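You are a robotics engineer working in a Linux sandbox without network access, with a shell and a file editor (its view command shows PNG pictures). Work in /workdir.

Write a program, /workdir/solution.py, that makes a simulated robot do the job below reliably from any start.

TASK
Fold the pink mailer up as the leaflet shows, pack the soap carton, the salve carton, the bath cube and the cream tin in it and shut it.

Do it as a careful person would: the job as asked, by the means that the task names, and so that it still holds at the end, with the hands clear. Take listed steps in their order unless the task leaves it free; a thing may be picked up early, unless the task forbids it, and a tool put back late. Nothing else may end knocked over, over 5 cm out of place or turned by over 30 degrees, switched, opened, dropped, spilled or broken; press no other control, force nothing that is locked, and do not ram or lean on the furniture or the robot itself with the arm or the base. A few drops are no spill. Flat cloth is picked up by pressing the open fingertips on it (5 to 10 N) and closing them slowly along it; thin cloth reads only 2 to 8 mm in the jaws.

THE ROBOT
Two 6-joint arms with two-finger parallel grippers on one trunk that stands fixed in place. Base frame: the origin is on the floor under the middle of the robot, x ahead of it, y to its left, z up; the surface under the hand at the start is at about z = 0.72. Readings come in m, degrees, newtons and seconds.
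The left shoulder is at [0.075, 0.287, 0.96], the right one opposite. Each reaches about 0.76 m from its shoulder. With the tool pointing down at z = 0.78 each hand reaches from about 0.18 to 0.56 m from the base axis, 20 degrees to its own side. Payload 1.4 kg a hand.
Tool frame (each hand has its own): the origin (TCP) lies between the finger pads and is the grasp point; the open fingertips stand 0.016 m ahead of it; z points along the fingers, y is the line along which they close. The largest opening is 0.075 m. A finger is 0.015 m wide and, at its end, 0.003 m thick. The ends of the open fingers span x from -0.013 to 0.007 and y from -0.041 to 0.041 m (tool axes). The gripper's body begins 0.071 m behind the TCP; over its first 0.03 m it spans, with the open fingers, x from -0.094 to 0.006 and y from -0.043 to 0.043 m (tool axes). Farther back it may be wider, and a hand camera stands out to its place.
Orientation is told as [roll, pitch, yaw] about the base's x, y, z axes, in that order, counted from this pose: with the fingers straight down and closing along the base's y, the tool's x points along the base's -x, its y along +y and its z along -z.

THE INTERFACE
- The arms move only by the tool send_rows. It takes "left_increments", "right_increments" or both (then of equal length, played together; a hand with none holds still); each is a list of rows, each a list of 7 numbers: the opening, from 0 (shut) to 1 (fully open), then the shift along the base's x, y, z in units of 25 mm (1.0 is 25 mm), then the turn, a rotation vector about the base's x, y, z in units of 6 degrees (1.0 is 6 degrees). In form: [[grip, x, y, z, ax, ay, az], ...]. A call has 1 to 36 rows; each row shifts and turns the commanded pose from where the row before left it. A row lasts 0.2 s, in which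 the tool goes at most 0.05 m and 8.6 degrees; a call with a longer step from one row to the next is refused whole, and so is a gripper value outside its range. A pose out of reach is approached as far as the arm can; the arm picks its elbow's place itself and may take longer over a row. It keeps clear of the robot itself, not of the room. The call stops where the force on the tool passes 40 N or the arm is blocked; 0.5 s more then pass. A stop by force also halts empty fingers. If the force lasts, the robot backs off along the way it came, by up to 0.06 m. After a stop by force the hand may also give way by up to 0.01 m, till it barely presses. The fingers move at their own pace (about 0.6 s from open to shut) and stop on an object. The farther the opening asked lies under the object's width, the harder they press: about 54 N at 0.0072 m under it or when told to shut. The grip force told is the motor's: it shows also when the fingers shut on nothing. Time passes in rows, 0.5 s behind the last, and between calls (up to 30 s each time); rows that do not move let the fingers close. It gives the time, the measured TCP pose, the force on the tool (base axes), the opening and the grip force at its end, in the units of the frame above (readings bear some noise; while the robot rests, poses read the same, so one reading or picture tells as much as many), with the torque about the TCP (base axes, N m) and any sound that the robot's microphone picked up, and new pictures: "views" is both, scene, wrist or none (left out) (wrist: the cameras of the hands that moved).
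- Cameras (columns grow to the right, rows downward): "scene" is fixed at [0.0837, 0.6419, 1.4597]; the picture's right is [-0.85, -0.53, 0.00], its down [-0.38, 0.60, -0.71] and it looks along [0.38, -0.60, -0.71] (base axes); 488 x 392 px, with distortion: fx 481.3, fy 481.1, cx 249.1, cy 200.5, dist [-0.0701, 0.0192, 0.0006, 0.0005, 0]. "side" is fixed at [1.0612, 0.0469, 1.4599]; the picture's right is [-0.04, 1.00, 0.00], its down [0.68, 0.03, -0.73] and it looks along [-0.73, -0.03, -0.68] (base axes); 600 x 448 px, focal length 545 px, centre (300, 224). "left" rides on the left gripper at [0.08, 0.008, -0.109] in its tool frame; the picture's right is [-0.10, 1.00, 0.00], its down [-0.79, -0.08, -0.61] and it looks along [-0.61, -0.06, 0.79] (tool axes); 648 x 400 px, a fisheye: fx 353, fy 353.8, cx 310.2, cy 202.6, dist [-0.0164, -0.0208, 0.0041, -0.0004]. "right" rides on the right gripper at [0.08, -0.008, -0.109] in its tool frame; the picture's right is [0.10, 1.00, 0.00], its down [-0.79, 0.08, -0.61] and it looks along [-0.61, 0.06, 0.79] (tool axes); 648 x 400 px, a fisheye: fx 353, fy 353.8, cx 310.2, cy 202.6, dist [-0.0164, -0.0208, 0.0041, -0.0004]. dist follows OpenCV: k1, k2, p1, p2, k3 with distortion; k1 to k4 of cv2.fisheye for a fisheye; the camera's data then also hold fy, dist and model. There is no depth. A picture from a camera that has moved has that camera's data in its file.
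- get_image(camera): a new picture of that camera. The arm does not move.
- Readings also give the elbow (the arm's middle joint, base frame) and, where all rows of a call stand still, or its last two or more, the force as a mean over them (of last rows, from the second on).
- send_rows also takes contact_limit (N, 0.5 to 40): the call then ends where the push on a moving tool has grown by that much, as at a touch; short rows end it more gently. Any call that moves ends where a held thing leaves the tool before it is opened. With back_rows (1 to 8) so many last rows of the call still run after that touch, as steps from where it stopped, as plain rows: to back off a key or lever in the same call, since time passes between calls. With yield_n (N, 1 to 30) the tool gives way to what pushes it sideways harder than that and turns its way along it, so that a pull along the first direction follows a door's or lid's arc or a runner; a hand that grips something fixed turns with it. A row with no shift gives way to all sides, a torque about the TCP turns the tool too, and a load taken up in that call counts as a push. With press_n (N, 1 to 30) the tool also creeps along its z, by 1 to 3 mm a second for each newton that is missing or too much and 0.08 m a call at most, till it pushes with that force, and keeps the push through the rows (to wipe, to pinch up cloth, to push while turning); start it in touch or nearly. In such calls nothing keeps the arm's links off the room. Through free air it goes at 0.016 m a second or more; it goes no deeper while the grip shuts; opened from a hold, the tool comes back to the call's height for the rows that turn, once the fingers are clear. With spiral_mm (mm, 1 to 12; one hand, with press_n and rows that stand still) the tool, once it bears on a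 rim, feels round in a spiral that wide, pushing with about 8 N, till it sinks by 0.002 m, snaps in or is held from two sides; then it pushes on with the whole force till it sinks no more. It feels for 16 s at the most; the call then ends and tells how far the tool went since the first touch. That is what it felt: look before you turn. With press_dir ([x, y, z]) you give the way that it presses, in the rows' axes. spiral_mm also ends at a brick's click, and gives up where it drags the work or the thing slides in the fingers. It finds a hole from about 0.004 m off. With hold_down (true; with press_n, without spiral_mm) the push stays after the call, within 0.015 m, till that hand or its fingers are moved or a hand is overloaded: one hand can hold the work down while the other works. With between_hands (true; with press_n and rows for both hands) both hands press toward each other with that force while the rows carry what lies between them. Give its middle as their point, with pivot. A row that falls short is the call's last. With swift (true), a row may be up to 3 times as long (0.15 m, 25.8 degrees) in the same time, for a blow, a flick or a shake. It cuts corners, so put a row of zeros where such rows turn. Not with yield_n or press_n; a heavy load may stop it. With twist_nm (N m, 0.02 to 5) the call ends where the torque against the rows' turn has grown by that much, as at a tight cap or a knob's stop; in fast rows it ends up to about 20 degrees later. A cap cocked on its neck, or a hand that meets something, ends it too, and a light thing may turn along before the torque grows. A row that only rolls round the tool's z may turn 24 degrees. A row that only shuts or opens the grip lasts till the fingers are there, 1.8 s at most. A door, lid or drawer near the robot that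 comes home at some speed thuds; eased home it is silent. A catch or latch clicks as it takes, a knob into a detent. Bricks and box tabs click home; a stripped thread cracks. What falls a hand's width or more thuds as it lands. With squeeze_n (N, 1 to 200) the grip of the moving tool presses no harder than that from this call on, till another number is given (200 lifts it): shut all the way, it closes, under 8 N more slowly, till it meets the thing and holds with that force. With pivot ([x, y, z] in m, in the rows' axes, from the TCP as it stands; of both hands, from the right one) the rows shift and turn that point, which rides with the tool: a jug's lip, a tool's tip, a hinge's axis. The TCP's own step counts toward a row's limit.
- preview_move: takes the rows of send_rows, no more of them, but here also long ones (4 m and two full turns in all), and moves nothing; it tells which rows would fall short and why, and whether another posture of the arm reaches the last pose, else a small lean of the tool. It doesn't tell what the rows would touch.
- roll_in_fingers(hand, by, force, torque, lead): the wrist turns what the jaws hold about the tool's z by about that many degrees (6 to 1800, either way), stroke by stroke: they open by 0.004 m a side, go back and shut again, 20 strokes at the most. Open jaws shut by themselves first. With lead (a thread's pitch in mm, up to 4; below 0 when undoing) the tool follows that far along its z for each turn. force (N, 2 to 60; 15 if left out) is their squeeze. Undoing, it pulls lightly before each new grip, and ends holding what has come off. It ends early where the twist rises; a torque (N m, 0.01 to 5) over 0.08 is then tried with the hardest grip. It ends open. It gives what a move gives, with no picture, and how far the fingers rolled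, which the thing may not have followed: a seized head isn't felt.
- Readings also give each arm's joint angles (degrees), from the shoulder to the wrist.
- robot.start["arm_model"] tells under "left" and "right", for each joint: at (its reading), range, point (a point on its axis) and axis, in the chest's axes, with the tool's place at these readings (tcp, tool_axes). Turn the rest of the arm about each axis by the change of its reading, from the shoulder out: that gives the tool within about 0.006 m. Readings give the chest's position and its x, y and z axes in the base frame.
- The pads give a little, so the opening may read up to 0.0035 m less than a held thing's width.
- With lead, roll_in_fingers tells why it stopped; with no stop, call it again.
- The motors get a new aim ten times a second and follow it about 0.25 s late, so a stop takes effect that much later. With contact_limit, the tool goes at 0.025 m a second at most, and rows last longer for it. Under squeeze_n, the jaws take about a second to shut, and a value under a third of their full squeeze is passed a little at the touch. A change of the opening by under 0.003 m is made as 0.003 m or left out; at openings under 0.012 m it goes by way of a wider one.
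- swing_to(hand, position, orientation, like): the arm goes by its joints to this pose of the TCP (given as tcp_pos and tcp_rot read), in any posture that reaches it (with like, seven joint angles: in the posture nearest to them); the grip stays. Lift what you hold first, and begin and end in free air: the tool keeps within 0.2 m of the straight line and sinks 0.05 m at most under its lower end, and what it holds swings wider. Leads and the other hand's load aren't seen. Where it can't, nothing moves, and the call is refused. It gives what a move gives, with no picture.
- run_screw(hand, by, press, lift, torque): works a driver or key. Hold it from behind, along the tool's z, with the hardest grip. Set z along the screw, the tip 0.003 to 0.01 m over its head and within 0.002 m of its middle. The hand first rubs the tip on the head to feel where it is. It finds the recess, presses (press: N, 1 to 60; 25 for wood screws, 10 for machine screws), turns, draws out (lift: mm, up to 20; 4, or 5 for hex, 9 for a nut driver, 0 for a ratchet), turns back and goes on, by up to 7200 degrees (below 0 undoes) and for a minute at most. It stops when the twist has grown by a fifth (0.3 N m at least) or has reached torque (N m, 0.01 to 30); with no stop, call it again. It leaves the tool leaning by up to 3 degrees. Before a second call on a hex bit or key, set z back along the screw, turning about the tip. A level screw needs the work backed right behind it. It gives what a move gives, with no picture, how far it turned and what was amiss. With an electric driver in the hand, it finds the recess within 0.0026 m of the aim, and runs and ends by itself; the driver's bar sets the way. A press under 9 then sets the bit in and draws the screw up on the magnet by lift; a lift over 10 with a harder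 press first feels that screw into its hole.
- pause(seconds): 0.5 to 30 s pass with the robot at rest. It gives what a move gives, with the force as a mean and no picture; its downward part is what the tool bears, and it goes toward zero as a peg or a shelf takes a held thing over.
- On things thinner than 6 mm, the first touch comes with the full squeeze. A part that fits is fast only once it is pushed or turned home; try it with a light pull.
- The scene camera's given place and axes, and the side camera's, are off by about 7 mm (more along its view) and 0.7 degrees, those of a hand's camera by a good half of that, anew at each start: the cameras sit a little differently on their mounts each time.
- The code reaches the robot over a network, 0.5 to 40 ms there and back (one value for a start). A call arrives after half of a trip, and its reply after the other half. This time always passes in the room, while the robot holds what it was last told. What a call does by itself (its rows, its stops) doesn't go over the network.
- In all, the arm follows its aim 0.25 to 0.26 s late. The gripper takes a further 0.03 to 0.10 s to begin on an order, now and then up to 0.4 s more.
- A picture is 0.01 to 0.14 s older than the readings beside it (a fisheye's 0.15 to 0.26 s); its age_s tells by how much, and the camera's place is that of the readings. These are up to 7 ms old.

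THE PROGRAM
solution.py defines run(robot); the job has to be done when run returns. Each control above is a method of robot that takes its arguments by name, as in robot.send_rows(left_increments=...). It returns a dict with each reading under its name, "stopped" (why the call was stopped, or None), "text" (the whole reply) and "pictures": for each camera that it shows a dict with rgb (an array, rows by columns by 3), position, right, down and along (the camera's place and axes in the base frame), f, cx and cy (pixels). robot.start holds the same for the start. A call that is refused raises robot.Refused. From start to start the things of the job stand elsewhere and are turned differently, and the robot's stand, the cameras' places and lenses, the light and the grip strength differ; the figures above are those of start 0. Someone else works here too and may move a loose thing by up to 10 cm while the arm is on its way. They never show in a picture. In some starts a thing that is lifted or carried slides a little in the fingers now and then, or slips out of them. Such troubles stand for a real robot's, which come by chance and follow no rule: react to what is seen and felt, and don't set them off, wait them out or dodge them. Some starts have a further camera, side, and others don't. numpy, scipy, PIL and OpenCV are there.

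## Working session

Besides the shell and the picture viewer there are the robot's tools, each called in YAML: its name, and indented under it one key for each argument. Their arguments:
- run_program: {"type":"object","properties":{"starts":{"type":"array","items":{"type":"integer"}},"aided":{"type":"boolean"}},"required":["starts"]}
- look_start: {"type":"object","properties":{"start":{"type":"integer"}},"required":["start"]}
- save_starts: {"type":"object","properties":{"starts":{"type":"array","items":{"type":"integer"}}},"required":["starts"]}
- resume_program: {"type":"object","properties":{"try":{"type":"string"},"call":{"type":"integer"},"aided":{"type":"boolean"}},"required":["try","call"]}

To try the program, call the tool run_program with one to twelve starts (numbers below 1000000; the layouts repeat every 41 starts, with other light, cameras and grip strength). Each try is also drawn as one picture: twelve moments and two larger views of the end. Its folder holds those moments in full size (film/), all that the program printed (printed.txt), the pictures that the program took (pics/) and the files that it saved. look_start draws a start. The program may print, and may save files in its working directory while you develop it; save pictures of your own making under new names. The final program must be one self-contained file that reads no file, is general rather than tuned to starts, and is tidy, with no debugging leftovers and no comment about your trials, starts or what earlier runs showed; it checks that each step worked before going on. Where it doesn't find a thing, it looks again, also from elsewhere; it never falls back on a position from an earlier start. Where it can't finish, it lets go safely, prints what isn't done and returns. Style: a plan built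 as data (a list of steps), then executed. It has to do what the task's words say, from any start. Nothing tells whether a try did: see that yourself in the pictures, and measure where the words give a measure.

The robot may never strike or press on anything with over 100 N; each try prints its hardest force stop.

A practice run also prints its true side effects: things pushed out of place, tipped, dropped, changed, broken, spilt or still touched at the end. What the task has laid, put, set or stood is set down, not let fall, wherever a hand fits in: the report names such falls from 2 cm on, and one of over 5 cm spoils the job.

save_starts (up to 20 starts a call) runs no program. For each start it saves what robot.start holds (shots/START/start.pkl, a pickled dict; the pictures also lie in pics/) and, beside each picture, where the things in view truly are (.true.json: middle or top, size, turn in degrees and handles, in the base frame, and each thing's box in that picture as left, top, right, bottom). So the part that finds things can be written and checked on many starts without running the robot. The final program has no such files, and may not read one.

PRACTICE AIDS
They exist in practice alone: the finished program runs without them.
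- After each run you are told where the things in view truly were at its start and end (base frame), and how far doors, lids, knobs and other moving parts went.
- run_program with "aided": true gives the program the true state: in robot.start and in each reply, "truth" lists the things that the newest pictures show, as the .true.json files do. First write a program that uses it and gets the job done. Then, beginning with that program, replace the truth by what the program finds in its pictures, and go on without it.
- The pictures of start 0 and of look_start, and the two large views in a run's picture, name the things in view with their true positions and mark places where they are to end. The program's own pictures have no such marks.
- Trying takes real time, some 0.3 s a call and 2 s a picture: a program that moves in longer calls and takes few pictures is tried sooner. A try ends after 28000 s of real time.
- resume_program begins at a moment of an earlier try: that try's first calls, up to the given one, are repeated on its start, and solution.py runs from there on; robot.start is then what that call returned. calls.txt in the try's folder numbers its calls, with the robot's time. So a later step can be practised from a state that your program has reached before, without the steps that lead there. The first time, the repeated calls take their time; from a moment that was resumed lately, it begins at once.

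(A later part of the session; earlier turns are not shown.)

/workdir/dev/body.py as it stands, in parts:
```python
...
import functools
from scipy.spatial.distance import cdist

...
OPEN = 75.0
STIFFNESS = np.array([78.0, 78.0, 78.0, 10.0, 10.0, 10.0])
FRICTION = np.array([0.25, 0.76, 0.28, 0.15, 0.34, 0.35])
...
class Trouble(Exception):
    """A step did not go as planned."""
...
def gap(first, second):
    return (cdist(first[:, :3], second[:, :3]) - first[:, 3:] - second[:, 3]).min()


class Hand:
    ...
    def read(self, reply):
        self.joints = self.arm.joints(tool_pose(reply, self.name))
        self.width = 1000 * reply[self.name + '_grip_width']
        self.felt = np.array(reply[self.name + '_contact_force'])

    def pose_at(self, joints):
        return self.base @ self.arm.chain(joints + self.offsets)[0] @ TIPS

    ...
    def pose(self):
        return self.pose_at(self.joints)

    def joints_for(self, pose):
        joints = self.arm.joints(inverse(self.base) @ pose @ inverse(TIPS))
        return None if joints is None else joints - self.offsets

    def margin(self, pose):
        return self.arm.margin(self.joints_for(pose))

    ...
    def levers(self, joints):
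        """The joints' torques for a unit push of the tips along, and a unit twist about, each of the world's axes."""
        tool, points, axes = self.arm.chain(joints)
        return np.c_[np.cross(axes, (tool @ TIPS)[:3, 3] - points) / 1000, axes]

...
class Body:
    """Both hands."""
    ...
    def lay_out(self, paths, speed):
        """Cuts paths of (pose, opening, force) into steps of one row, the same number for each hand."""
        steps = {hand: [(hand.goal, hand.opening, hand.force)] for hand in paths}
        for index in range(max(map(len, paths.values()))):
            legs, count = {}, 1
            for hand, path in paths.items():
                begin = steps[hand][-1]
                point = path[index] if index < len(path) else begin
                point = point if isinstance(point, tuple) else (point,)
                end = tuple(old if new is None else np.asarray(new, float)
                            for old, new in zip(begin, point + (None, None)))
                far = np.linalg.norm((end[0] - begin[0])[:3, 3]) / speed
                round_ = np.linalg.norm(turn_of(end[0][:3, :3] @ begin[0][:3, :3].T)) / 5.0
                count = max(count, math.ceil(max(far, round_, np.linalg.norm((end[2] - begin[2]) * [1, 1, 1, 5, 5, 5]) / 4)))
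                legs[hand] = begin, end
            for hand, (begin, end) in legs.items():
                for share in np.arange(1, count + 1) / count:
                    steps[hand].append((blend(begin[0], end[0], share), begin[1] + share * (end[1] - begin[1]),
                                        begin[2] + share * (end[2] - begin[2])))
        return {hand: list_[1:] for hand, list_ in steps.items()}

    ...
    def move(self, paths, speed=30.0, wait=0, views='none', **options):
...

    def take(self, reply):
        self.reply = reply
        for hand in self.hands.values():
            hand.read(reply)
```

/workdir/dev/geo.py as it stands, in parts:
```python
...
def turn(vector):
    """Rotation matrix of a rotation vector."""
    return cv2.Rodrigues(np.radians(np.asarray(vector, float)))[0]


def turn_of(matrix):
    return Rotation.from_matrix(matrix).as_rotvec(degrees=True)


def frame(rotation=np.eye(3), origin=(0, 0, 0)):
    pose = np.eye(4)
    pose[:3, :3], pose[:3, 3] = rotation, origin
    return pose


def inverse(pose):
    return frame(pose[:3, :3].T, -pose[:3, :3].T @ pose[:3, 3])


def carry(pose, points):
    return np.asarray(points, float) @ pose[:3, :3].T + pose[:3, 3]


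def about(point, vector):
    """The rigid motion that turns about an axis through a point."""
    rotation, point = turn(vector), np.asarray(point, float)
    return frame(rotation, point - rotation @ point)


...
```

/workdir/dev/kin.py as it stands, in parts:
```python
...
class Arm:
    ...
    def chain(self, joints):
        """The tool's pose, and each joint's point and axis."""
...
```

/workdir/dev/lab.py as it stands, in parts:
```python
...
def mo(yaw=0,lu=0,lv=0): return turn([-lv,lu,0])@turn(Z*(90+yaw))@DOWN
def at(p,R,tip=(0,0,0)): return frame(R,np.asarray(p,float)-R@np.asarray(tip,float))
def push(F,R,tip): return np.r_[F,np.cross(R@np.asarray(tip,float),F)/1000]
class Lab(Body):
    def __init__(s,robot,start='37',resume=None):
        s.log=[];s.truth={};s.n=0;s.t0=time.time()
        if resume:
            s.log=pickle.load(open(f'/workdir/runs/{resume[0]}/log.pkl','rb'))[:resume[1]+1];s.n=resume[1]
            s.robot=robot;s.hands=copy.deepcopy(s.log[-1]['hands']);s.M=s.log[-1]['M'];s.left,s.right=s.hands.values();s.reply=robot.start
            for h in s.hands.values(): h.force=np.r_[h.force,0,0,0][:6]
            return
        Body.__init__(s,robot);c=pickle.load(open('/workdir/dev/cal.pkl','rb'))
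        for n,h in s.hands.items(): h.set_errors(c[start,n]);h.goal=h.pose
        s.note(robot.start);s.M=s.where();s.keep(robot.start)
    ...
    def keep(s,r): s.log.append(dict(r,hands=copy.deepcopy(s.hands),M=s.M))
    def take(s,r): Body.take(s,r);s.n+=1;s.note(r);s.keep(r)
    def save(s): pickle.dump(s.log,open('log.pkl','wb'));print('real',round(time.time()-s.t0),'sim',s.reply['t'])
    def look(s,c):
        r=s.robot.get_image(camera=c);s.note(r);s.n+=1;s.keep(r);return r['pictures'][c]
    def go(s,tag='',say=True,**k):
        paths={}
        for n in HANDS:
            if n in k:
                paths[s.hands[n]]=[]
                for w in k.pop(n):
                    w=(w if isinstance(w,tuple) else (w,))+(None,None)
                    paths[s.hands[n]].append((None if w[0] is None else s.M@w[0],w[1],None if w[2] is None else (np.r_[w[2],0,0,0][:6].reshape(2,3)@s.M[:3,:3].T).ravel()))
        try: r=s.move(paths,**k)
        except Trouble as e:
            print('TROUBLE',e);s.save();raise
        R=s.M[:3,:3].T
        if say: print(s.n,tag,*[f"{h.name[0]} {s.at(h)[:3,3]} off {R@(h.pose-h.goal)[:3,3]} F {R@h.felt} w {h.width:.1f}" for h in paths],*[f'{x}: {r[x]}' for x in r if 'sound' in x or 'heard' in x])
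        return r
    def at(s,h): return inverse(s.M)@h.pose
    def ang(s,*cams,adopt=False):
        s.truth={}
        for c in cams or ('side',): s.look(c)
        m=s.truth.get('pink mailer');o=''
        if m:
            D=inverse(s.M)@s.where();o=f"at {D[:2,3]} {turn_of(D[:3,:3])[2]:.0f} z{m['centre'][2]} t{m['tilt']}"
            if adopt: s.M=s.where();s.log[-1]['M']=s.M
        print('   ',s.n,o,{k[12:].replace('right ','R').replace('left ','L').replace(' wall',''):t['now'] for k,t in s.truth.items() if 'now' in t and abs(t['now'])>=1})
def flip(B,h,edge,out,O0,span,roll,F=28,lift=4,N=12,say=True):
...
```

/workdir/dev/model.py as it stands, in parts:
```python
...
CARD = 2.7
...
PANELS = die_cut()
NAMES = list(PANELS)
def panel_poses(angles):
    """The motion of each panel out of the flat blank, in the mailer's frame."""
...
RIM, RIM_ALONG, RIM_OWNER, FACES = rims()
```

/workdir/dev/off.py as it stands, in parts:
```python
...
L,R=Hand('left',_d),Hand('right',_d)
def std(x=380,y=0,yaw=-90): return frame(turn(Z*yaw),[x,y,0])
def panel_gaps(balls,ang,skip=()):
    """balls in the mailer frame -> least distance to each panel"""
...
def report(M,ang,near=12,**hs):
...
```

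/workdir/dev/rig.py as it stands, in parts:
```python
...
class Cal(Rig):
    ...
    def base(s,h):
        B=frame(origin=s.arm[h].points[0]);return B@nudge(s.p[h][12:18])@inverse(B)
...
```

resume_program:
  try: "034_start37"
  call: 79
  aided: true

```text
start 37: the program crashed; ended at 119 s after 1 calls; force stops 0; side effects: none; picture: runs/037_start37/film.png
truly, at the start (base frame, m): pink mailer middle [0.366, -0.018, 0.721], turned -85.0 degrees; soap carton middle [0.311, 0.261, 0.73], turned -88.0 degrees; pink mailer inside top [0.37, -0.017, 0.723], turned -85.0 degrees; salve carton middle [0.319, -0.34, 0.73], turned -75.0 degrees; bath cube middle [0.396, 0.298, 0.731], turned -88.0 degrees; cream tin middle [0.391, -0.326, 0.729], turned -92.0 degrees; pink mailer left outer wall middle [0.354, 0.109, 0.721], turned to -0.0 degrees (shut 90.0, open 0.0); pink mailer left wall top middle [0.351, 0.141, 0.721], turned to 0.0 degrees (shut 90.0, open 0.0); pink mailer left front ear middle [0.274, 0.092, 0.721], turned to -0.0 degrees (shut 90.0, open 0.0); pink mailer right inner wall middle [0.384, -0.209, 0.721], turned to 0.0 degrees (shut 90.0, open 0.0); pink mailer right wall top middle [0.381, -0.177, 0.721], turned to 0.0 degrees (shut 90.0, open 0.0); pink mailer left inner wall middle [0.348, 0.173, 0.721], turned to 0.0 degrees (shut 90.0, open 0.0); pink mailer right front ear middle [0.296, -0.144, 0.721], turned to -0.0 degrees (shut 90.0, open 0.0); pink mailer right outer wall middle [0.378, -0.145, 0.721], turned to -0.0 degrees (shut 90.0, open 0.0); pink mailer left back ear middle [0.436, 0.108, 0.721], turned to 0.0 degrees (shut 90.0, open 0.0); pink mailer front wall middle [0.284, -0.026, 0.721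], turned to 0.0 degrees (shut 90.0, open 0.0)
truly, at the end (base frame, m): pink mailer middle [0.406, -0.001, 0.722], turned -95.0 degrees; soap carton middle [0.311, 0.261, 0.73], turned -88.0 degrees; pink mailer inside top [0.41, -0.002, 0.723], turned -95.0 degrees; salve carton middle [0.319, -0.34, 0.73], turned -75.0 degrees; bath cube middle [0.396, 0.298, 0.731], turned -88.0 degrees; cream tin middle [0.391, -0.326, 0.729], turned -92.0 degrees; pink mailer right front ear middle [0.334, -0.113, 0.749], turned to -12.3 degrees (shut 90.0, open 0.0); pink mailer front wall middle [0.35, 0.004, 0.75], turned to 85.6 degrees (shut 90.0, open 0.0); pink mailer right outer wall middle [0.394, -0.128, 0.723], turned to 2.7 degrees (shut 90.0, open 0.0); pink mailer left outer wall middle [0.418, 0.125, 0.722], turned to 0.0 degrees (shut 90.0, open 0.0); pink mailer left front ear middle [0.356, 0.122, 0.749], turned to -12.3 degrees (shut 90.0, open 0.0); pink mailer left wall top middle [0.421, 0.158, 0.722], turned to 0.8 degrees (shut 90.0, open 0.0); pink mailer right wall top middle [0.391, -0.161, 0.724], turned to 0.9 degrees (shut 90.0, open 0.0); pink mailer left back ear middle [0.498, 0.109, 0.722], turned to 1.1 degrees (shut 90.0, open 0.0); pink mailer left inner wall middle [0.424, 0.189, 0.722], turned to 0.6 degrees (shut 90.0, open 0.0); pink mailer right inner wall middle [0.388, -0.191, 0.732], turned to 11.3 degrees (shut 90.0, open 0.0)
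truly, parts that move: pink mailer left outer wall turns from 90 (shut) to 0 (open) degrees: -0 at the start, -0 to -0 on the way, 0 at the end; pink mailer left wall top turns from 90 (shut) to 0 (open) degrees: 0 at the start, 0 to 0.8 on the way, 0.8 at the end; pink mailer left front ear turns from 90 (shut) to 0 (open) degrees: -0 at the start, -12.3 to -0 on the way, -12.3 at the end; pink mailer right inner wall turns from 90 (shut) to 0 (open) degrees: 0 at the start, 0 to 11.3 on the way, 11.3 at the end; pink mailer right wall top turns from 90 (shut) to 0 (open) degrees: 0 at the start, 0 to 0.9 on the way, 0.9 at the end; pink mailer left inner wall turns from 90 (shut) to 0 (open) degrees: 0 at the start, 0 to 0.6 on the way, 0.6 at the end; pink mailer right front ear turns from 90 (shut) to 0 (open) degrees: -0 at the start, -12.3 to -0 on the way, -12.3 at the end; pink mailer right outer wall turns from 90 (shut) to 0 (open) degrees: -0 at the start, -0 to 2.7 on the way, 2.7 at the end
    80 at [1.5 4.2] 2 z0.722 t0 {'Rfront ear': -12.3, 'front': 85.6, 'Router': 2.7, 'Lfront ear': -12.3, 'Lback ear': 1.1, 'Rinner': 11.3}
TROUBLE the arms would meet
real 1 sim 118.7
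Traceback (most recent call last):
  File "solution.py", line 10, in run
    B.go(right=[at([120,-70,110],mo(60,12,-22)),(at([190,90,110],mo(0,35,-25)),74)],left=[(W(100),36),W(70)],say=False)
    ~~~~^^^^^^^^^^^^^^^^^^^^^^^^^^^^^^^^^^^^^^^^^^^^^^^^^^^^^^^^^^^^^^^^^^^^^^^^^^^^^^^^^^^^^^^^^^^^^^^^^^^^^^^^^^^^^^^
  File "/workdir/dev/lab.py", line 37, in go
    try: r=s.move(paths,**k)
           ~~~~~~^^^^^^^^^^^
  File "/workdir/dev/body.py", line 168, in move
    self.check(steps)
    ~~~~~~~~~~^^^^^^^
  File "/workdir/dev/body.py", line 164, in check
    raise Trouble('the arms would meet')
body.Trouble: the arms would meet
```

```bash
cd /workdir/dev; cat >> model.py <<'E'


def inside(outline, points):
    corners = np.array(outline, np.float32)
    return np.array([cv2.pointPolygonTest(corners, (float(x), float(y)), False) > 0 for x, y in points])


def cloud(index, step=7.0):
    """Points that cover a panel's middle plane."""
    outline = np.array(PANELS[NAMES[index]][3])
    grid = np.stack(np.meshgrid(*(np.arange(a, b, step) for a, b in zip(outline.min(0) + 3, outline.max(0)))), -1)
    grid = grid.reshape(-1, 2)
    flat = np.concatenate([grid[inside(outline, grid)], RIM[(RIM_OWNER == index) & (RIM[:, 2] == 0), :2]])
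    return np.c_[flat, np.full(len(flat), CARD / 2)]


CLOUDS = {name: cloud(index) for index, name in enumerate(NAMES)}


class Mailer:
    """Where the mailer is thought to be, and how far its creases are bent."""

    def __init__(self, pose, angles=None):
        self.pose, self.angles = pose, dict.fromkeys(NAMES[1:], 0.0) | (angles or {})

    def points(self):
        poses = panel_poses(self.angles)
        return np.concatenate([carry(self.pose @ poses[name], CLOUDS[name]) for name in NAMES])
E
python3 - <<'E'
s=open('body.py').read()
s=s.replace("from scipy.spatial.distance import cdist","from scipy.spatial import cKDTree\nfrom scipy.spatial.distance import cdist")
s=s.replace('''    def take(self, reply):''','''    def route(self, hand, poses):
        """Poses along a way through these, on which the joints turn evenly; None where one is out of reach."""
        if min(map(hand.margin, poses)) < 1:
            return None
        way = []
        for a, b in zip(poses, poses[1:]):
            first, last = hand.joints_for(a), hand.joints_for(b)
            count = math.ceil(max(np.linalg.norm((b - a)[:3, 3]) / 30, np.abs(last - first).max() / 6, 1e-9))
            way += [hand.pose_at(first + share * (last - first)) for share in np.arange(1, count + 1) / count] + [b]
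        return way

    def room(self, hand, pose, opening, things):
        """How far the hand and its arm keep from the things, the table, the trunk and the other arm."""
        shape = hand.shape(pose, opening)
        other = self.left if hand is self.right else self.right
        upper = np.delete(shape, np.s_[-20:-12], 0)
        trunk = np.linalg.norm(np.maximum(np.maximum(TRUNK[0] - upper[:, :3], upper[:, :3] - TRUNK[1]), 0), axis=1)
        near = things.query(shape[:, :3], distance_upper_bound=100)[0]
        return min((near - shape[:, 3]).min(), (shape[:, 2] - shape[:, 3]).min(), (trunk - upper[:, 3]).min() - 12,
                   gap(shape, other.shape(other.goal, other.opening)) - 6)

    def find_way(self, hand, pose, opening, points):
        """A clear way to a pose: straight, over the top, or round by poses drawn at random."""
        def raised(base, height, aside=0):
            return frame(base[:3, :3], [base[0, 3], base[1, 3] - hand.side * aside, max(height, base[2, 3])])

        def detours():
            yield []
            for aside in (0, 60, 120):
                for height in (70, 110, 150, 200):
                    yield [raised(here, height, aside), raised(pose, height, aside)]
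            for _ in range(150):
                yield [frame(turn(draw.normal(0, 12, 3)) @ end[:3, :3], end[:3, 3] + draw.normal([-30, -40 * hand.side, 60], 45))
                       for end in (here, pose)]

        if hand.margin(pose) < 1:
            raise Trouble(f'the {hand.name} hand cannot reach {pose[:3, 3].round()}')
        here, things, draw = hand.goal, cKDTree(points), np.random.default_rng(0)
        ends = [(end, self.room(hand, end, opening, things) - 1.5) for end in (here, pose)]
        for between in detours():
            way = self.route(hand, [here, *between, pose])
            if way and all(self.room(hand, step, opening, things) >= min(
                    18, *(room + np.linalg.norm((step - end)[:3, 3]) / 8 for end, room in ends))
                    for step in way[len(way) // 2::4] + way):
                return way
        raise Trouble(f'no clear way for the {hand.name} hand to {pose[:3, 3].round()}')

    def take(self, reply):''')
s=s.replace("STIFFNESS =","TRUNK = np.array([(-200, -450, 120), (110, 450, 180)])\nSTIFFNESS =",1)
s=s.replace("round_ = np.linalg.norm(turn_of(end[0][:3, :3] @ begin[0][:3, :3].T)) / 5.0","round_ = np.linalg.norm(turn_of(end[0][:3, :3] @ begin[0][:3, :3].T)) / min(8.0, 2 + speed / 4)")
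open('body.py','w').write(s)
s=open('lab.py').read()
s=s.replace("s.log=[];s.truth={};s.n=0;s.t0=time.time()","s.log=[];s.truth={};s.n=0;s.t0=time.time();s.A={};s.dry=robot is None\n        if s.dry: robot=Dry(s)")
s=s.replace("s.M=s.log[-1]['M'];","s.M=s.log[-1]['M'];s.A=dict(s.log[-1].get('A',{}));")
s=s.replace("M=s.M))","M=s.M,A=dict(s.A)))")
s=s.replace("def take(s,r): Body.take(s,r);","def take(s,r):\n        if s.dry:\n            for h in s.hands.values(): h.joints=h.wanted;h.width=h.opening\n            s.reply=r;return\n        Body.take(s,r);")
s=s.replace("def save(s): ","def save(s):\n        if s.dry: return\n        ")
s=s.replace("        s.truth={}\n        for c in cams","        if s.dry: return\n        s.truth={}\n        for c in cams")
s=s.replace("        print('   ',s.n,o,{k[12:].replace('right ','R').replace('left ','L').replace(' wall',''):t['now'] for k,t in s.truth.items() if 'now' in t and abs(t['now'])>=1})",
"""        new={short(k):t['now'] for k,t in s.truth.items() if 'now' in t}
        print('   ',s.n,o,{k:v for k,v in new.items() if abs(v-s.A.get(k,0))>=1.5});s.A.update(new);s.log[-1]['A']=dict(s.A)
    def travel(s,h,pose,w=None):
        w=h.opening if w is None else w
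        way=s.find_way(h,s.M@pose,w,Mailer(s.M,s.A).points())
        return s.move({h:[(p,w) for p in way]},speed=40)
    def clear(s,tag='',**A):
        s.A.update(A)
        if s.dry:
            from off import report
            print(tag,report(s.M,s.A,**{n:(inverse(s.M)@h.goal,h.opening) for n,h in s.hands.items()}),'lead',[round(np.linalg.norm((h.aim-h.arm.chain(h.wanted)[0])[:3,3])) for h in s.hands.values()])""")
s=s.replace("class Lab","""def short(k):
    k=k[12:];side='R' if k.startswith('right') else 'L' if k.startswith('left') else ''
    k=k.split(' ',1)[1] if side else k
    return {'wall top':'top','lid wing':'wing','tuck flap':'tuck'}.get(k,k.replace(' wall',''))+side
class Dry:
    def __init__(s,B): s.start={'t':0}
    def send_rows(s,**k): return dict(stopped=None,t=0,left_grasp_force=0,right_grasp_force=0)
class Lab""")
s=s.replace("if say: print(s.n,tag,","if say and not s.dry: print(s.n,tag,")
open('lab.py','w').write(s)
E
cd ..; cat > dry.sh <<'E'
cd /workdir; python3 -c "
import solution; solution.run(None)" 2>&1 | grep -v '^  ' | tail -${1:-40}
E
chmod +x dry.sh
cat > solution.py <<'E'
import sys; sys.path.insert(0,'/workdir/dev')
from lab import *
def run(robot):
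    B=Lab(robot,resume=('037_start37',80));L,R=B.left,B.right
    B.A.update({'front':85.6,'front earR':-12,'front earL':-12,'innerR':11})
    T=lambda a:about((0,-54,0),X*a)
    def hand(phi,om,sg,lid=5,y=0,d=22): return panel_poses({'back':phi,'lid':lid,'wingR':om})['wingR']@at([87+d,172,1.5],turn(Z*sg)@mo(0,90,0),(0,y,0))
    f=lambda:B.dry or print(B.n,B.at(R)[:3,3],R.felt,R.width,end=' ')
    W=lambda d:panel_poses({'front':85})['front']@at([-45,-54-d,1.5],turn(Z*-10)@mo(-90,0,-90))
    B.travel(R,at([210,120,110],mo(0,35,-25)),74);B.travel(L,W(75),36)
    B.go('pinch',left=[W(32),(None,0)],speed=12,wait=3);B.clear()
    B.go('tip',left=[T(18)@W(32)],wait=1);B.ang('side');B.clear()
    B.go(right=[T(15)@hand(0,40,-15,0,12,70)],say=False)
    B.go(right=[T(15)@hand(0,40,-15,0,12,20)],say=False,speed=10);f();B.ang('right');B.clear()
    B.go(right=[(T(15)@hand(0,40,-15,0,0,20),4),(None,0)],say=False,speed=2,wait=5,squeeze_n=20);f();B.ang('right')
    B.go(left=[(T(15)@W(32),36),T(15)@W(80)],say=False,speed=12)
    B.go(right=[hand(4,40,-22,0,0,20)],say=False,speed=8);f();B.ang('side')
    HO=mo(-90,-22,0)
    B.go('hold',left=[(at([-45,0,80],HO),40),at([-45,0,15],HO),at([-45,0,3],HO),(None,None,[0,0,-16])],speed=12)
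    for phi,om,sg in ((25,40,-10),(50,40,5),(75,35,20),(100,25,38)):
        B.go(right=[(hand(phi,om,sg),None,turn(X*phi)@[0,0,2.3])],say=False,speed=12);f();B.ang('right')
        if B.dry: B.clear(phi,back=phi,lid=5,wingR=om)
    B.go(right=[(hand(60,30,20),None,[0,0,0]),(None,30),hand(60,30,20,d=70)],say=False,speed=12,squeeze_n=200);B.ang('side','right')
    B.save()
E
time ./dry.sh
```

```text
 l m62 z56 bar162 front:-1 | r m55 z101 bar241  | hands 176 lead [7, 4]
 l m48 z49 bar123 front:6 | r m55 z101 bar241  | hands 201 lead [4, 4]
 l m48 z49 bar123 front:6 | r m47 z41 bar270  | hands 164 lead [4, 6]
25 l m58 z23 bar233 bottom:-1 front:7 | r m47 z50 bar248 wingR:-2 | hands 108 lead [73, 17]
50 l m58 z23 bar233 bottom:-1 front:7 | r m49 z74 bar226 wingR:-2 | hands 104 lead [73, 12]
75 l m58 z23 bar233 bottom:-1 front:7 tuck:-1 | r m39 z81 bar187 wingR:-1 | hands 90 lead [73, 13]
100 l m58 z23 bar233 bottom:-1 front:7 back:-1 lid:-14 tuck:-25 wingL:-0 | r m27 z96 bar142 wingR:-2 | hands 88 lead [73, 18]
real	0m1.237s
user	0m1.273s
sys	0m0.143s
```

```bash
cd /workdir/dev; cat > /tmp/t.py <<'E'
from off import *
import itertools
M=std(390);res=[]
for yaw,lu,lv,u,v,w in itertools.product((-60,-90,-120),(-20,-30,-38),(0,-12,-22),(-45,-65),(-20,-5,10),(0,36)):
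    if w and lv: continue
    T=at([u,v,3],mo(yaw,lu,lv));
    if L.margin(M@T)<8: continue
    s=L.shape(M@T,w);b=np.c_[carry(inverse(M),s[:,:3]),s[:,3]];best=0
    if panel_gaps(b,{'front':88},skip=set(NAMES)-{'front'})['front']<7: continue
    for phi in range(70,135,5):
        g=panel_gaps(b,{'back':phi,'lid':6},skip=set(NAMES)-{'back','lid','tuck','wingL','back earL'})
        if min(g.values())<6: break
        best=phi
    j=L.joints_for(M@T);lead=np.degrees(L.levers(j)@np.r_[0,0,-16,0,0,0]/STIFFNESS)
    res.append((best,round(np.linalg.norm((L.arm.chain(j+lead)[0]-L.arm.chain(j)[0])[:3,3])),yaw,lu,lv,u,v,w))
for r in sorted(res,key=lambda r:(-r[0],r[1]))[:16]: print(r)
E
python3 - < /tmp/t.py
```

```text
(85, 78, -90, -20, -12, -65, -5, 0)
(85, 80, -90, -20, -12, -45, -5, 0)
(85, 89, -90, -30, -12, -65, -5, 0)
(85, 91, -90, -30, -12, -45, -5, 0)
(85, 94, -90, -38, -12, -65, -5, 0)
(80, 72, -90, -38, 0, -65, -20, 0)
(80, 84, -120, -38, 0, -65, -5, 0)
(70, 61, -90, -20, 0, -65, 10, 36)
(70, 64, -90, -20, 0, -45, 10, 36)
(70, 73, -90, -30, 0, -45, 10, 36)
(70, 75, -90, -38, 0, -65, 10, 36)
(70, 79, -90, -38, 0, -45, 10, 36)
(0, 53, -60, -20, 0, -65, -5, 0)
(0, 53, -60, -20, 0, -65, -5, 36)
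(0, 55, -60, -20, 0, -65, 10, 0)
(0, 55, -60, -20, 0, -65, 10, 36)
```

```bash
cd /workdir; ls; ls dev; wc -l dev/*.py; cat solution.py; cat dry.sh
```

```text
dev
dry.sh
pics
runs
shots
solution.py
start0
__pycache__
body.py
cal.pkl
cal0.py
cal1.py
cam.py
fit0.py
geo.py
kin.py
lab.py
ls.py
model.py
mont.py
off.py
parts.py
rig.py
  242 dev/body.py
   38 dev/cal0.py
   24 dev/cal1.py
   31 dev/cam.py
   68 dev/fit0.py
  102 dev/geo.py
   66 dev/kin.py
   92 dev/lab.py
   11 dev/ls.py
  107 dev/model.py
   16 dev/mont.py
   26 dev/off.py
   17 dev/parts.py
  108 dev/rig.py
  948 total
import sys; sys.path.insert(0,'/workdir/dev')
from lab import *
def run(robot):
    B=Lab(robot,resume=('037_start37',80));L,R=B.left,B.right
    B.A.update({'front':85.6,'front earR':-12,'front earL':-12,'innerR':11})
    T=lambda a:about((0,-54,0),X*a)
    def hand(phi,om,sg,lid=5,y=0,d=22): return panel_poses({'back':phi,'lid':lid,'wingR':om})['wingR']@at([87+d,172,1.5],turn(Z*sg)@mo(0,90,0),(0,y,0))
    f=lambda:B.dry or print(B.n,B.at(R)[:3,3],R.felt,R.width,end=' ')
    W=lambda d:panel_poses({'front':85})['front']@at([-45,-54-d,1.5],turn(Z*-10)@mo(-90,0,-90))
    B.travel(R,at([210,120,110],mo(0,35,-25)),74);B.travel(L,W(75),36)
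    B.go('pinch',left=[W(32),(None,0)],speed=12,wait=3);B.clear()
    B.go('tip',left=[T(18)@W(32)],wait=1);B.ang('side');B.clear()
    B.go(right=[T(15)@hand(0,40,-15,0,12,70)],say=False)
    B.go(right=[T(15)@hand(0,40,-15,0,12,20)],say=False,speed=10);f();B.ang('right');B.clear()
    B.go(right=[(T(15)@hand(0,40,-15,0,0,20),4),(None,0)],say=False,speed=2,wait=5,squeeze_n=20);f();B.ang('right')
    B.go(left=[(T(15)@W(32),36),T(15)@W(80)],say=False,speed=12)
    B.go(right=[hand(4,40,-22,0,0,20)],say=False,speed=8);f();B.ang('side')
    HO=mo(-90,-22,0)
    B.go('hold',left=[(at([-45,0,80],HO),40),at([-45,0,15],HO),at([-45,0,3],HO),(None,None,[0,0,-16])],speed=12)
    for phi,om,sg in ((25,40,-10),(50,40,5),(75,35,20),(100,25,38)):
        B.go(right=[(hand(phi,om,sg),None,turn(X*phi)@[0,0,2.3])],say=False,speed=12);f();B.ang('right')
        if B.dry: B.clear(phi,back=phi,lid=5,wingR=om)
    B.go(right=[(hand(60,30,20),None,[0,0,0]),(None,30),hand(60,30,20,d=70)],say=False,speed=12,squeeze_n=200);B.ang('side','right')
    B.save()
cd /workdir; python3 -c "
import solution; solution.run(None)" 2>&1 | grep -v '^  ' | tail -${1:-40}
```

```bash
cd /workdir/dev; cat geo.py model.py kin.py
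```

```text
import math
import cv2
import numpy as np
from scipy.spatial.transform import Rotation

# ---------------------------------------------------------------- geometry
# Lengths are in millimetres and angles in degrees throughout.

DOWN = np.diag([-1.0, 1.0, -1.0])
X, Y, Z = np.eye(3)


def unit(v):
    v = np.asarray(v, float)
    return v / (np.linalg.norm(v, axis=-1, keepdims=True) + 1e-12)


def turn(vector):
    """Rotation matrix of a rotation vector."""
    return cv2.Rodrigues(np.radians(np.asarray(vector, float)))[0]


def turn_of(matrix):
    return Rotation.from_matrix(matrix).as_rotvec(degrees=True)


def frame(rotation=np.eye(3), origin=(0, 0, 0)):
    pose = np.eye(4)
    pose[:3, :3], pose[:3, 3] = rotation, origin
    return pose


def inverse(pose):
    return frame(pose[:3, :3].T, -pose[:3, :3].T @ pose[:3, 3])


def carry(pose, points):
    return np.asarray(points, float) @ pose[:3, :3].T + pose[:3, 3]


def about(point, vector):
    """The rigid motion that turns about an axis through a point."""
    rotation, point = turn(vector), np.asarray(point, float)
    return frame(rotation, point - rotation @ point)


def nudge(six):
    return frame(turn(six[3:6]), six[:3])


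def blend(a, b, share):
    rotation = turn(share * turn_of(b[:3, :3] @ a[:3, :3].T)) @ a[:3, :3]
    return frame(rotation, a[:3, 3] + share * (b[:3, 3] - a[:3, 3]))


def wrap(angle, period=360.0):
    return (angle + period / 2) % period - period / 2


def camera_pose(picture):
    u, _, vt = np.linalg.svd(np.array([picture['right'], picture['down'], picture['along']], float).T)
    return frame(u @ vt, 1000 * np.asarray(picture['position'], float))


def project(picture, pose, points):
    """Pixels of points for a camera at that pose; NaN where they cannot be seen."""
    p = (np.asarray(points, float) - pose[:3, 3]) @ pose[:3, :3]
    k = picture.get('dist')
    radius = np.hypot(p[..., 0], p[..., 1]) + 1e-9
    angle = np.arctan2(radius, p[..., 2])
    if picture.get('model') == 'fisheye':
        a = np.minimum(angle, 1.45)
        s = a * a
        scale = a * (1 + s * (k[0] + s * (k[1] + s * (k[2] + s * k[3])))) / radius
        x, y = p[..., 0] * scale, p[..., 1] * scale
    else:
        scale = np.tan(np.minimum(angle, 0.95)) / radius
        x, y = p[..., 0] * scale, p[..., 1] * scale
        if k is not None:
            s = x * x + y * y
            gain = 1 + s * (k[0] + s * (k[1] + s * k[4]))
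            x, y = (x * gain + 2 * k[2] * x * y + k[3] * (s + 2 * x * x),
                    y * gain + k[2] * (s + 2 * y * y) + 2 * k[3] * x * y)
    return np.stack([picture['f'] * x + picture['cx'], picture.get('fy', picture['f']) * y + picture['cy']], -1)


def rays(picture, pose, pixels):
    """Directions of the lines of sight through pixels."""
    pixels = np.asarray(pixels, float).reshape(-1, 1, 2)
    lens = np.array([[picture['f'], 0, picture['cx']], [0, picture.get('fy', picture['f']), picture['cy']], [0, 0, 1]])
    k = picture.get('dist')
    if picture.get('model') == 'fisheye':
        flat = cv2.fisheye.undistortPoints(pixels, lens, np.asarray(k, float))
    else:
        flat = cv2.undistortPoints(pixels, lens, None if k is None else np.asarray(k, float))
    flat = flat.reshape(-1, 2)
    return unit(np.c_[flat, np.ones(len(flat))]) @ pose[:3, :3].T


def sample(image, pixels, border=0):
    pixels = np.asarray(pixels, np.float32)
    return cv2.remap(image, pixels[..., 0], pixels[..., 1], cv2.INTER_LINEAR, borderValue=border)
from geo import *

# ---------------------------------------------------------------- the mailer
# Its frame: the origin is on the table under the middle of the bottom, x points
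# to its right side, y to its back, z up.

CARD = 2.7


def mirrored(half):
    return half + [(-x, y) for x, y in reversed(half) if x]


def arc(x, y, radius, begin, end, count=5):
    return [(x + radius * math.cos(a), y + radius * math.sin(a)) for a in np.radians(np.linspace(begin, end, count))]


def die_cut():
    """Panels as name: (parent, point of the crease, its axis, outline in the flat blank)."""
    panels = {
        'bottom': (None, (0, 0), Z, mirrored([(98.3, -54), (98.3, 54)])),
        'front': ('bottom', (0, -54), -X, mirrored(arc(0, -112, 11, 90, 0) + [(95, -112), (95, -54)])),
        'back': ('bottom', (0, 54), X, mirrored([(95, 54), (95, 111.7)])),
        'lid': ('back', (0, 111.7), X, mirrored([(87, 111.7), (87, 216.2)])),
        'tuck': ('lid', (0, 216.2), X, mirrored([(82, 216.2)] + arc(64, 249.3, 18, 0, 90))),
    }
    ear = [(95, 57), (145, 57), (145, 96), (120, 110), (95, 110)]
    wing = [(87, 115), (103, 119), (118, 131), (130, 147.5), (136, 161), (136, 192), (87, 211)]
    inner = [(163, 51), (219.7, 50), (219.7, 39), (222.3, 37), (222.3, 20), (219.7, 18)]
    inner += [(x, -y) for x, y in reversed(inner)]
    for side, s in (('R', 1), ('L', -1)):
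        def own(points, sy=1):
            return [(s * x, sy * y) for x, y in points]
        panels.update({
            'front ear' + side: ('front', (s * 95, 0), -s * Y, own(ear, -1)),
            'back ear' + side: ('back', (s * 95, 0), -s * Y, own(ear)),
            'outer' + side: ('bottom', (s * 98.3, 0), -s * Y, own([(98.3, -55.3), (156.3, -55.3), (156.3, 55.3), (98.3, 55.3)])),
            'top' + side: ('outer' + side, (s * 156.3, 0), -s * Y, own([(156.3, -51), (163, -51), (163, 51), (156.3, 51)])),
            'inner' + side: ('top' + side, (s * 163, 0), -s * Y, own(inner)),
            'wing' + side: ('lid', (s * 87, 0), -s * Y, own(wing)),
        })
    return panels


PANELS = die_cut()
NAMES = list(PANELS)


def panel_poses(angles):
    """The motion of each panel out of the flat blank, in the mailer's frame."""
    poses = {'bottom': np.eye(4)}
    for name, (parent, point, axis, _) in PANELS.items():
        if parent:
            poses[name] = poses[parent] @ about((*point, CARD / 2), axis * angles.get(name, 0.0))
    return poses


def rims(step=5.0):
    """Points along the rims of both faces of each panel: place, direction, panel, and the faces' loops."""
    places, directions, owners, loops = [], [], [], []
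    for index, (_, _, _, outline) in enumerate(PANELS.values()):
        corners = np.array(outline, float)
        ring, along = [], []
        for a, b in zip(corners, np.roll(corners, -1, 0)):
            count = max(1, round(np.linalg.norm(b - a) / step))
            for share in (np.arange(count) + 0.5) / count:
                ring.append(a + share * (b - a))
                along.append(unit(b - a))
        for height in (0.0, CARD):
            places += [(*p, height) for p in ring]
            directions += [(*d, 0.0) for d in along]
            owners += [index] * len(ring)
        dense = np.concatenate([np.linspace(a, b, max(1, round(np.linalg.norm(b - a) / 12)), endpoint=False)
                                for a, b in zip(corners, np.roll(corners, -1, 0))])
        loops += [(index, np.c_[dense, np.full(len(dense), height)]) for height in (0.0, CARD / 2, CARD)]
    return np.array(places), np.array(directions), np.array(owners), loops


RIM, RIM_ALONG, RIM_OWNER, FACES = rims()


def inside(outline, points):
    corners = np.array(outline, np.float32)
    return np.array([cv2.pointPolygonTest(corners, (float(x), float(y)), False) > 0 for x, y in points])


def cloud(index, step=7.0):
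    """Points that cover a panel's middle plane."""
    outline = np.array(PANELS[NAMES[index]][3])
    grid = np.stack(np.meshgrid(*(np.arange(a, b, step) for a, b in zip(outline.min(0) + 3, outline.max(0)))), -1)
    grid = grid.reshape(-1, 2)
    flat = np.concatenate([grid[inside(outline, grid)], RIM[(RIM_OWNER == index) & (RIM[:, 2] == 0), :2]])
    return np.c_[flat, np.full(len(flat), CARD / 2)]


CLOUDS = {name: cloud(index) for index, name in enumerate(NAMES)}


class Mailer:
    """Where the mailer is thought to be, and how far its creases are bent."""

    def __init__(self, pose, angles=None):
        self.pose, self.angles = pose, dict.fromkeys(NAMES[1:], 0.0) | (angles or {})

    def points(self):
        poses = panel_poses(self.angles)
        return np.concatenate([carry(self.pose @ poses[name], CLOUDS[name]) for name in NAMES])
from geo import *

# ---------------------------------------------------------------- the arms


class Arm:
    """Kinematics of one arm, from the model that the robot gives."""

    def __init__(self, model, chest):
        moving = [i for i, (low, high) in enumerate(model['range']) if high > low]
        self.moving = moving
        self.limits = np.array(model['range'], float)[moving]
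        self.axes = unit(np.array(model['axis'], float)[moving])
        self.points = 1000 * (np.array(model['point'], float)[moving] + chest)
        self.home = np.array(model['at'], float)[moving]
        u, _, vt = np.linalg.svd(np.array(model['tool_axes'], float).T)
        self.tool = frame(u @ vt, 1000 * (np.array(model['tcp'], float) + chest))
        base, shoulder, elbow, wrist, yoke, flange = self.points
        centre = flange + self.axes[5] * ((yoke - flange) @ self.axes[5])
        self.centre = carry(inverse(self.tool), centre)
        self.lengths = [np.linalg.norm(b - a) for a, b in ((shoulder, elbow), (elbow, wrist), (wrist, centre))]
        self.offset = np.linalg.norm((shoulder - base)[:2])
        self.zero = np.zeros(6)
        self.zero = self.home - self.joints(self.tool)

    def chain(self, joints):
        """The tool's pose, and each joint's point and axis."""
        motion, points, axes = np.eye(4), [], []
        for point, axis, angle in zip(self.points, self.axes, joints - self.home):
            points.append(carry(motion, point))
            axes.append(motion[:3, :3] @ axis)
            motion = motion @ about(point, axis * angle)
        return motion @ self.tool, np.array(points), np.array(axes)

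    def joints(self, pose):
        """Joint angles for a tool pose; None where the arm is too short."""
        upper, fore, link = self.lengths
        centre = carry(pose, self.centre) - [*self.points[0, :2], self.points[1, 2]]
        heading = math.atan2(centre[1], centre[0])
        out = np.array([math.cos(heading), math.sin(heading), 0.0])
        across = np.array([-out[1], out[0], 0.0])
        along = pose[:3, 2]
        pitch = math.atan2(along @ out, along[2]) % (2 * math.pi)
        r = centre @ out - self.offset - link * math.sin(pitch)
        h = centre[2] - link * math.cos(pitch)
        cosine = (r * r + h * h - upper ** 2 - fore ** 2) / (2 * upper * fore)
        if abs(cosine) > 1:
            return None
        bend = math.acos(cosine)
        lift = math.atan2(r, h) - math.atan2(fore * math.sin(bend), upper + fore * math.cos(bend))
        hinge = out * math.cos(pitch) - Z * math.sin(pitch)
        side = self.axes[0, 2]
        angles = [side * heading, lift, bend, pitch - lift - bend, -side * math.asin(along @ across),
                  side * math.atan2(-pose[:3, 1] @ hinge, pose[:3, 0] @ hinge)]
        return np.degrees(angles) + self.zero

    def margin(self, joints):
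        """How many degrees the joints keep from their limits, and the elbow from being straight."""
        if joints is None:
            return -90.0
        return min(*(joints - self.limits[:, 0]), *(self.limits[:, 1] - joints), joints[2] - self.zero[2] - 8)


def tool_pose(reading, hand):
    rotation = Rotation.from_euler('xyz', reading[hand + '_tcp_rot'], degrees=True).as_matrix()
    return frame(rotation @ DOWN, 1000 * np.array(reading[hand + '_tcp_pos']))
```

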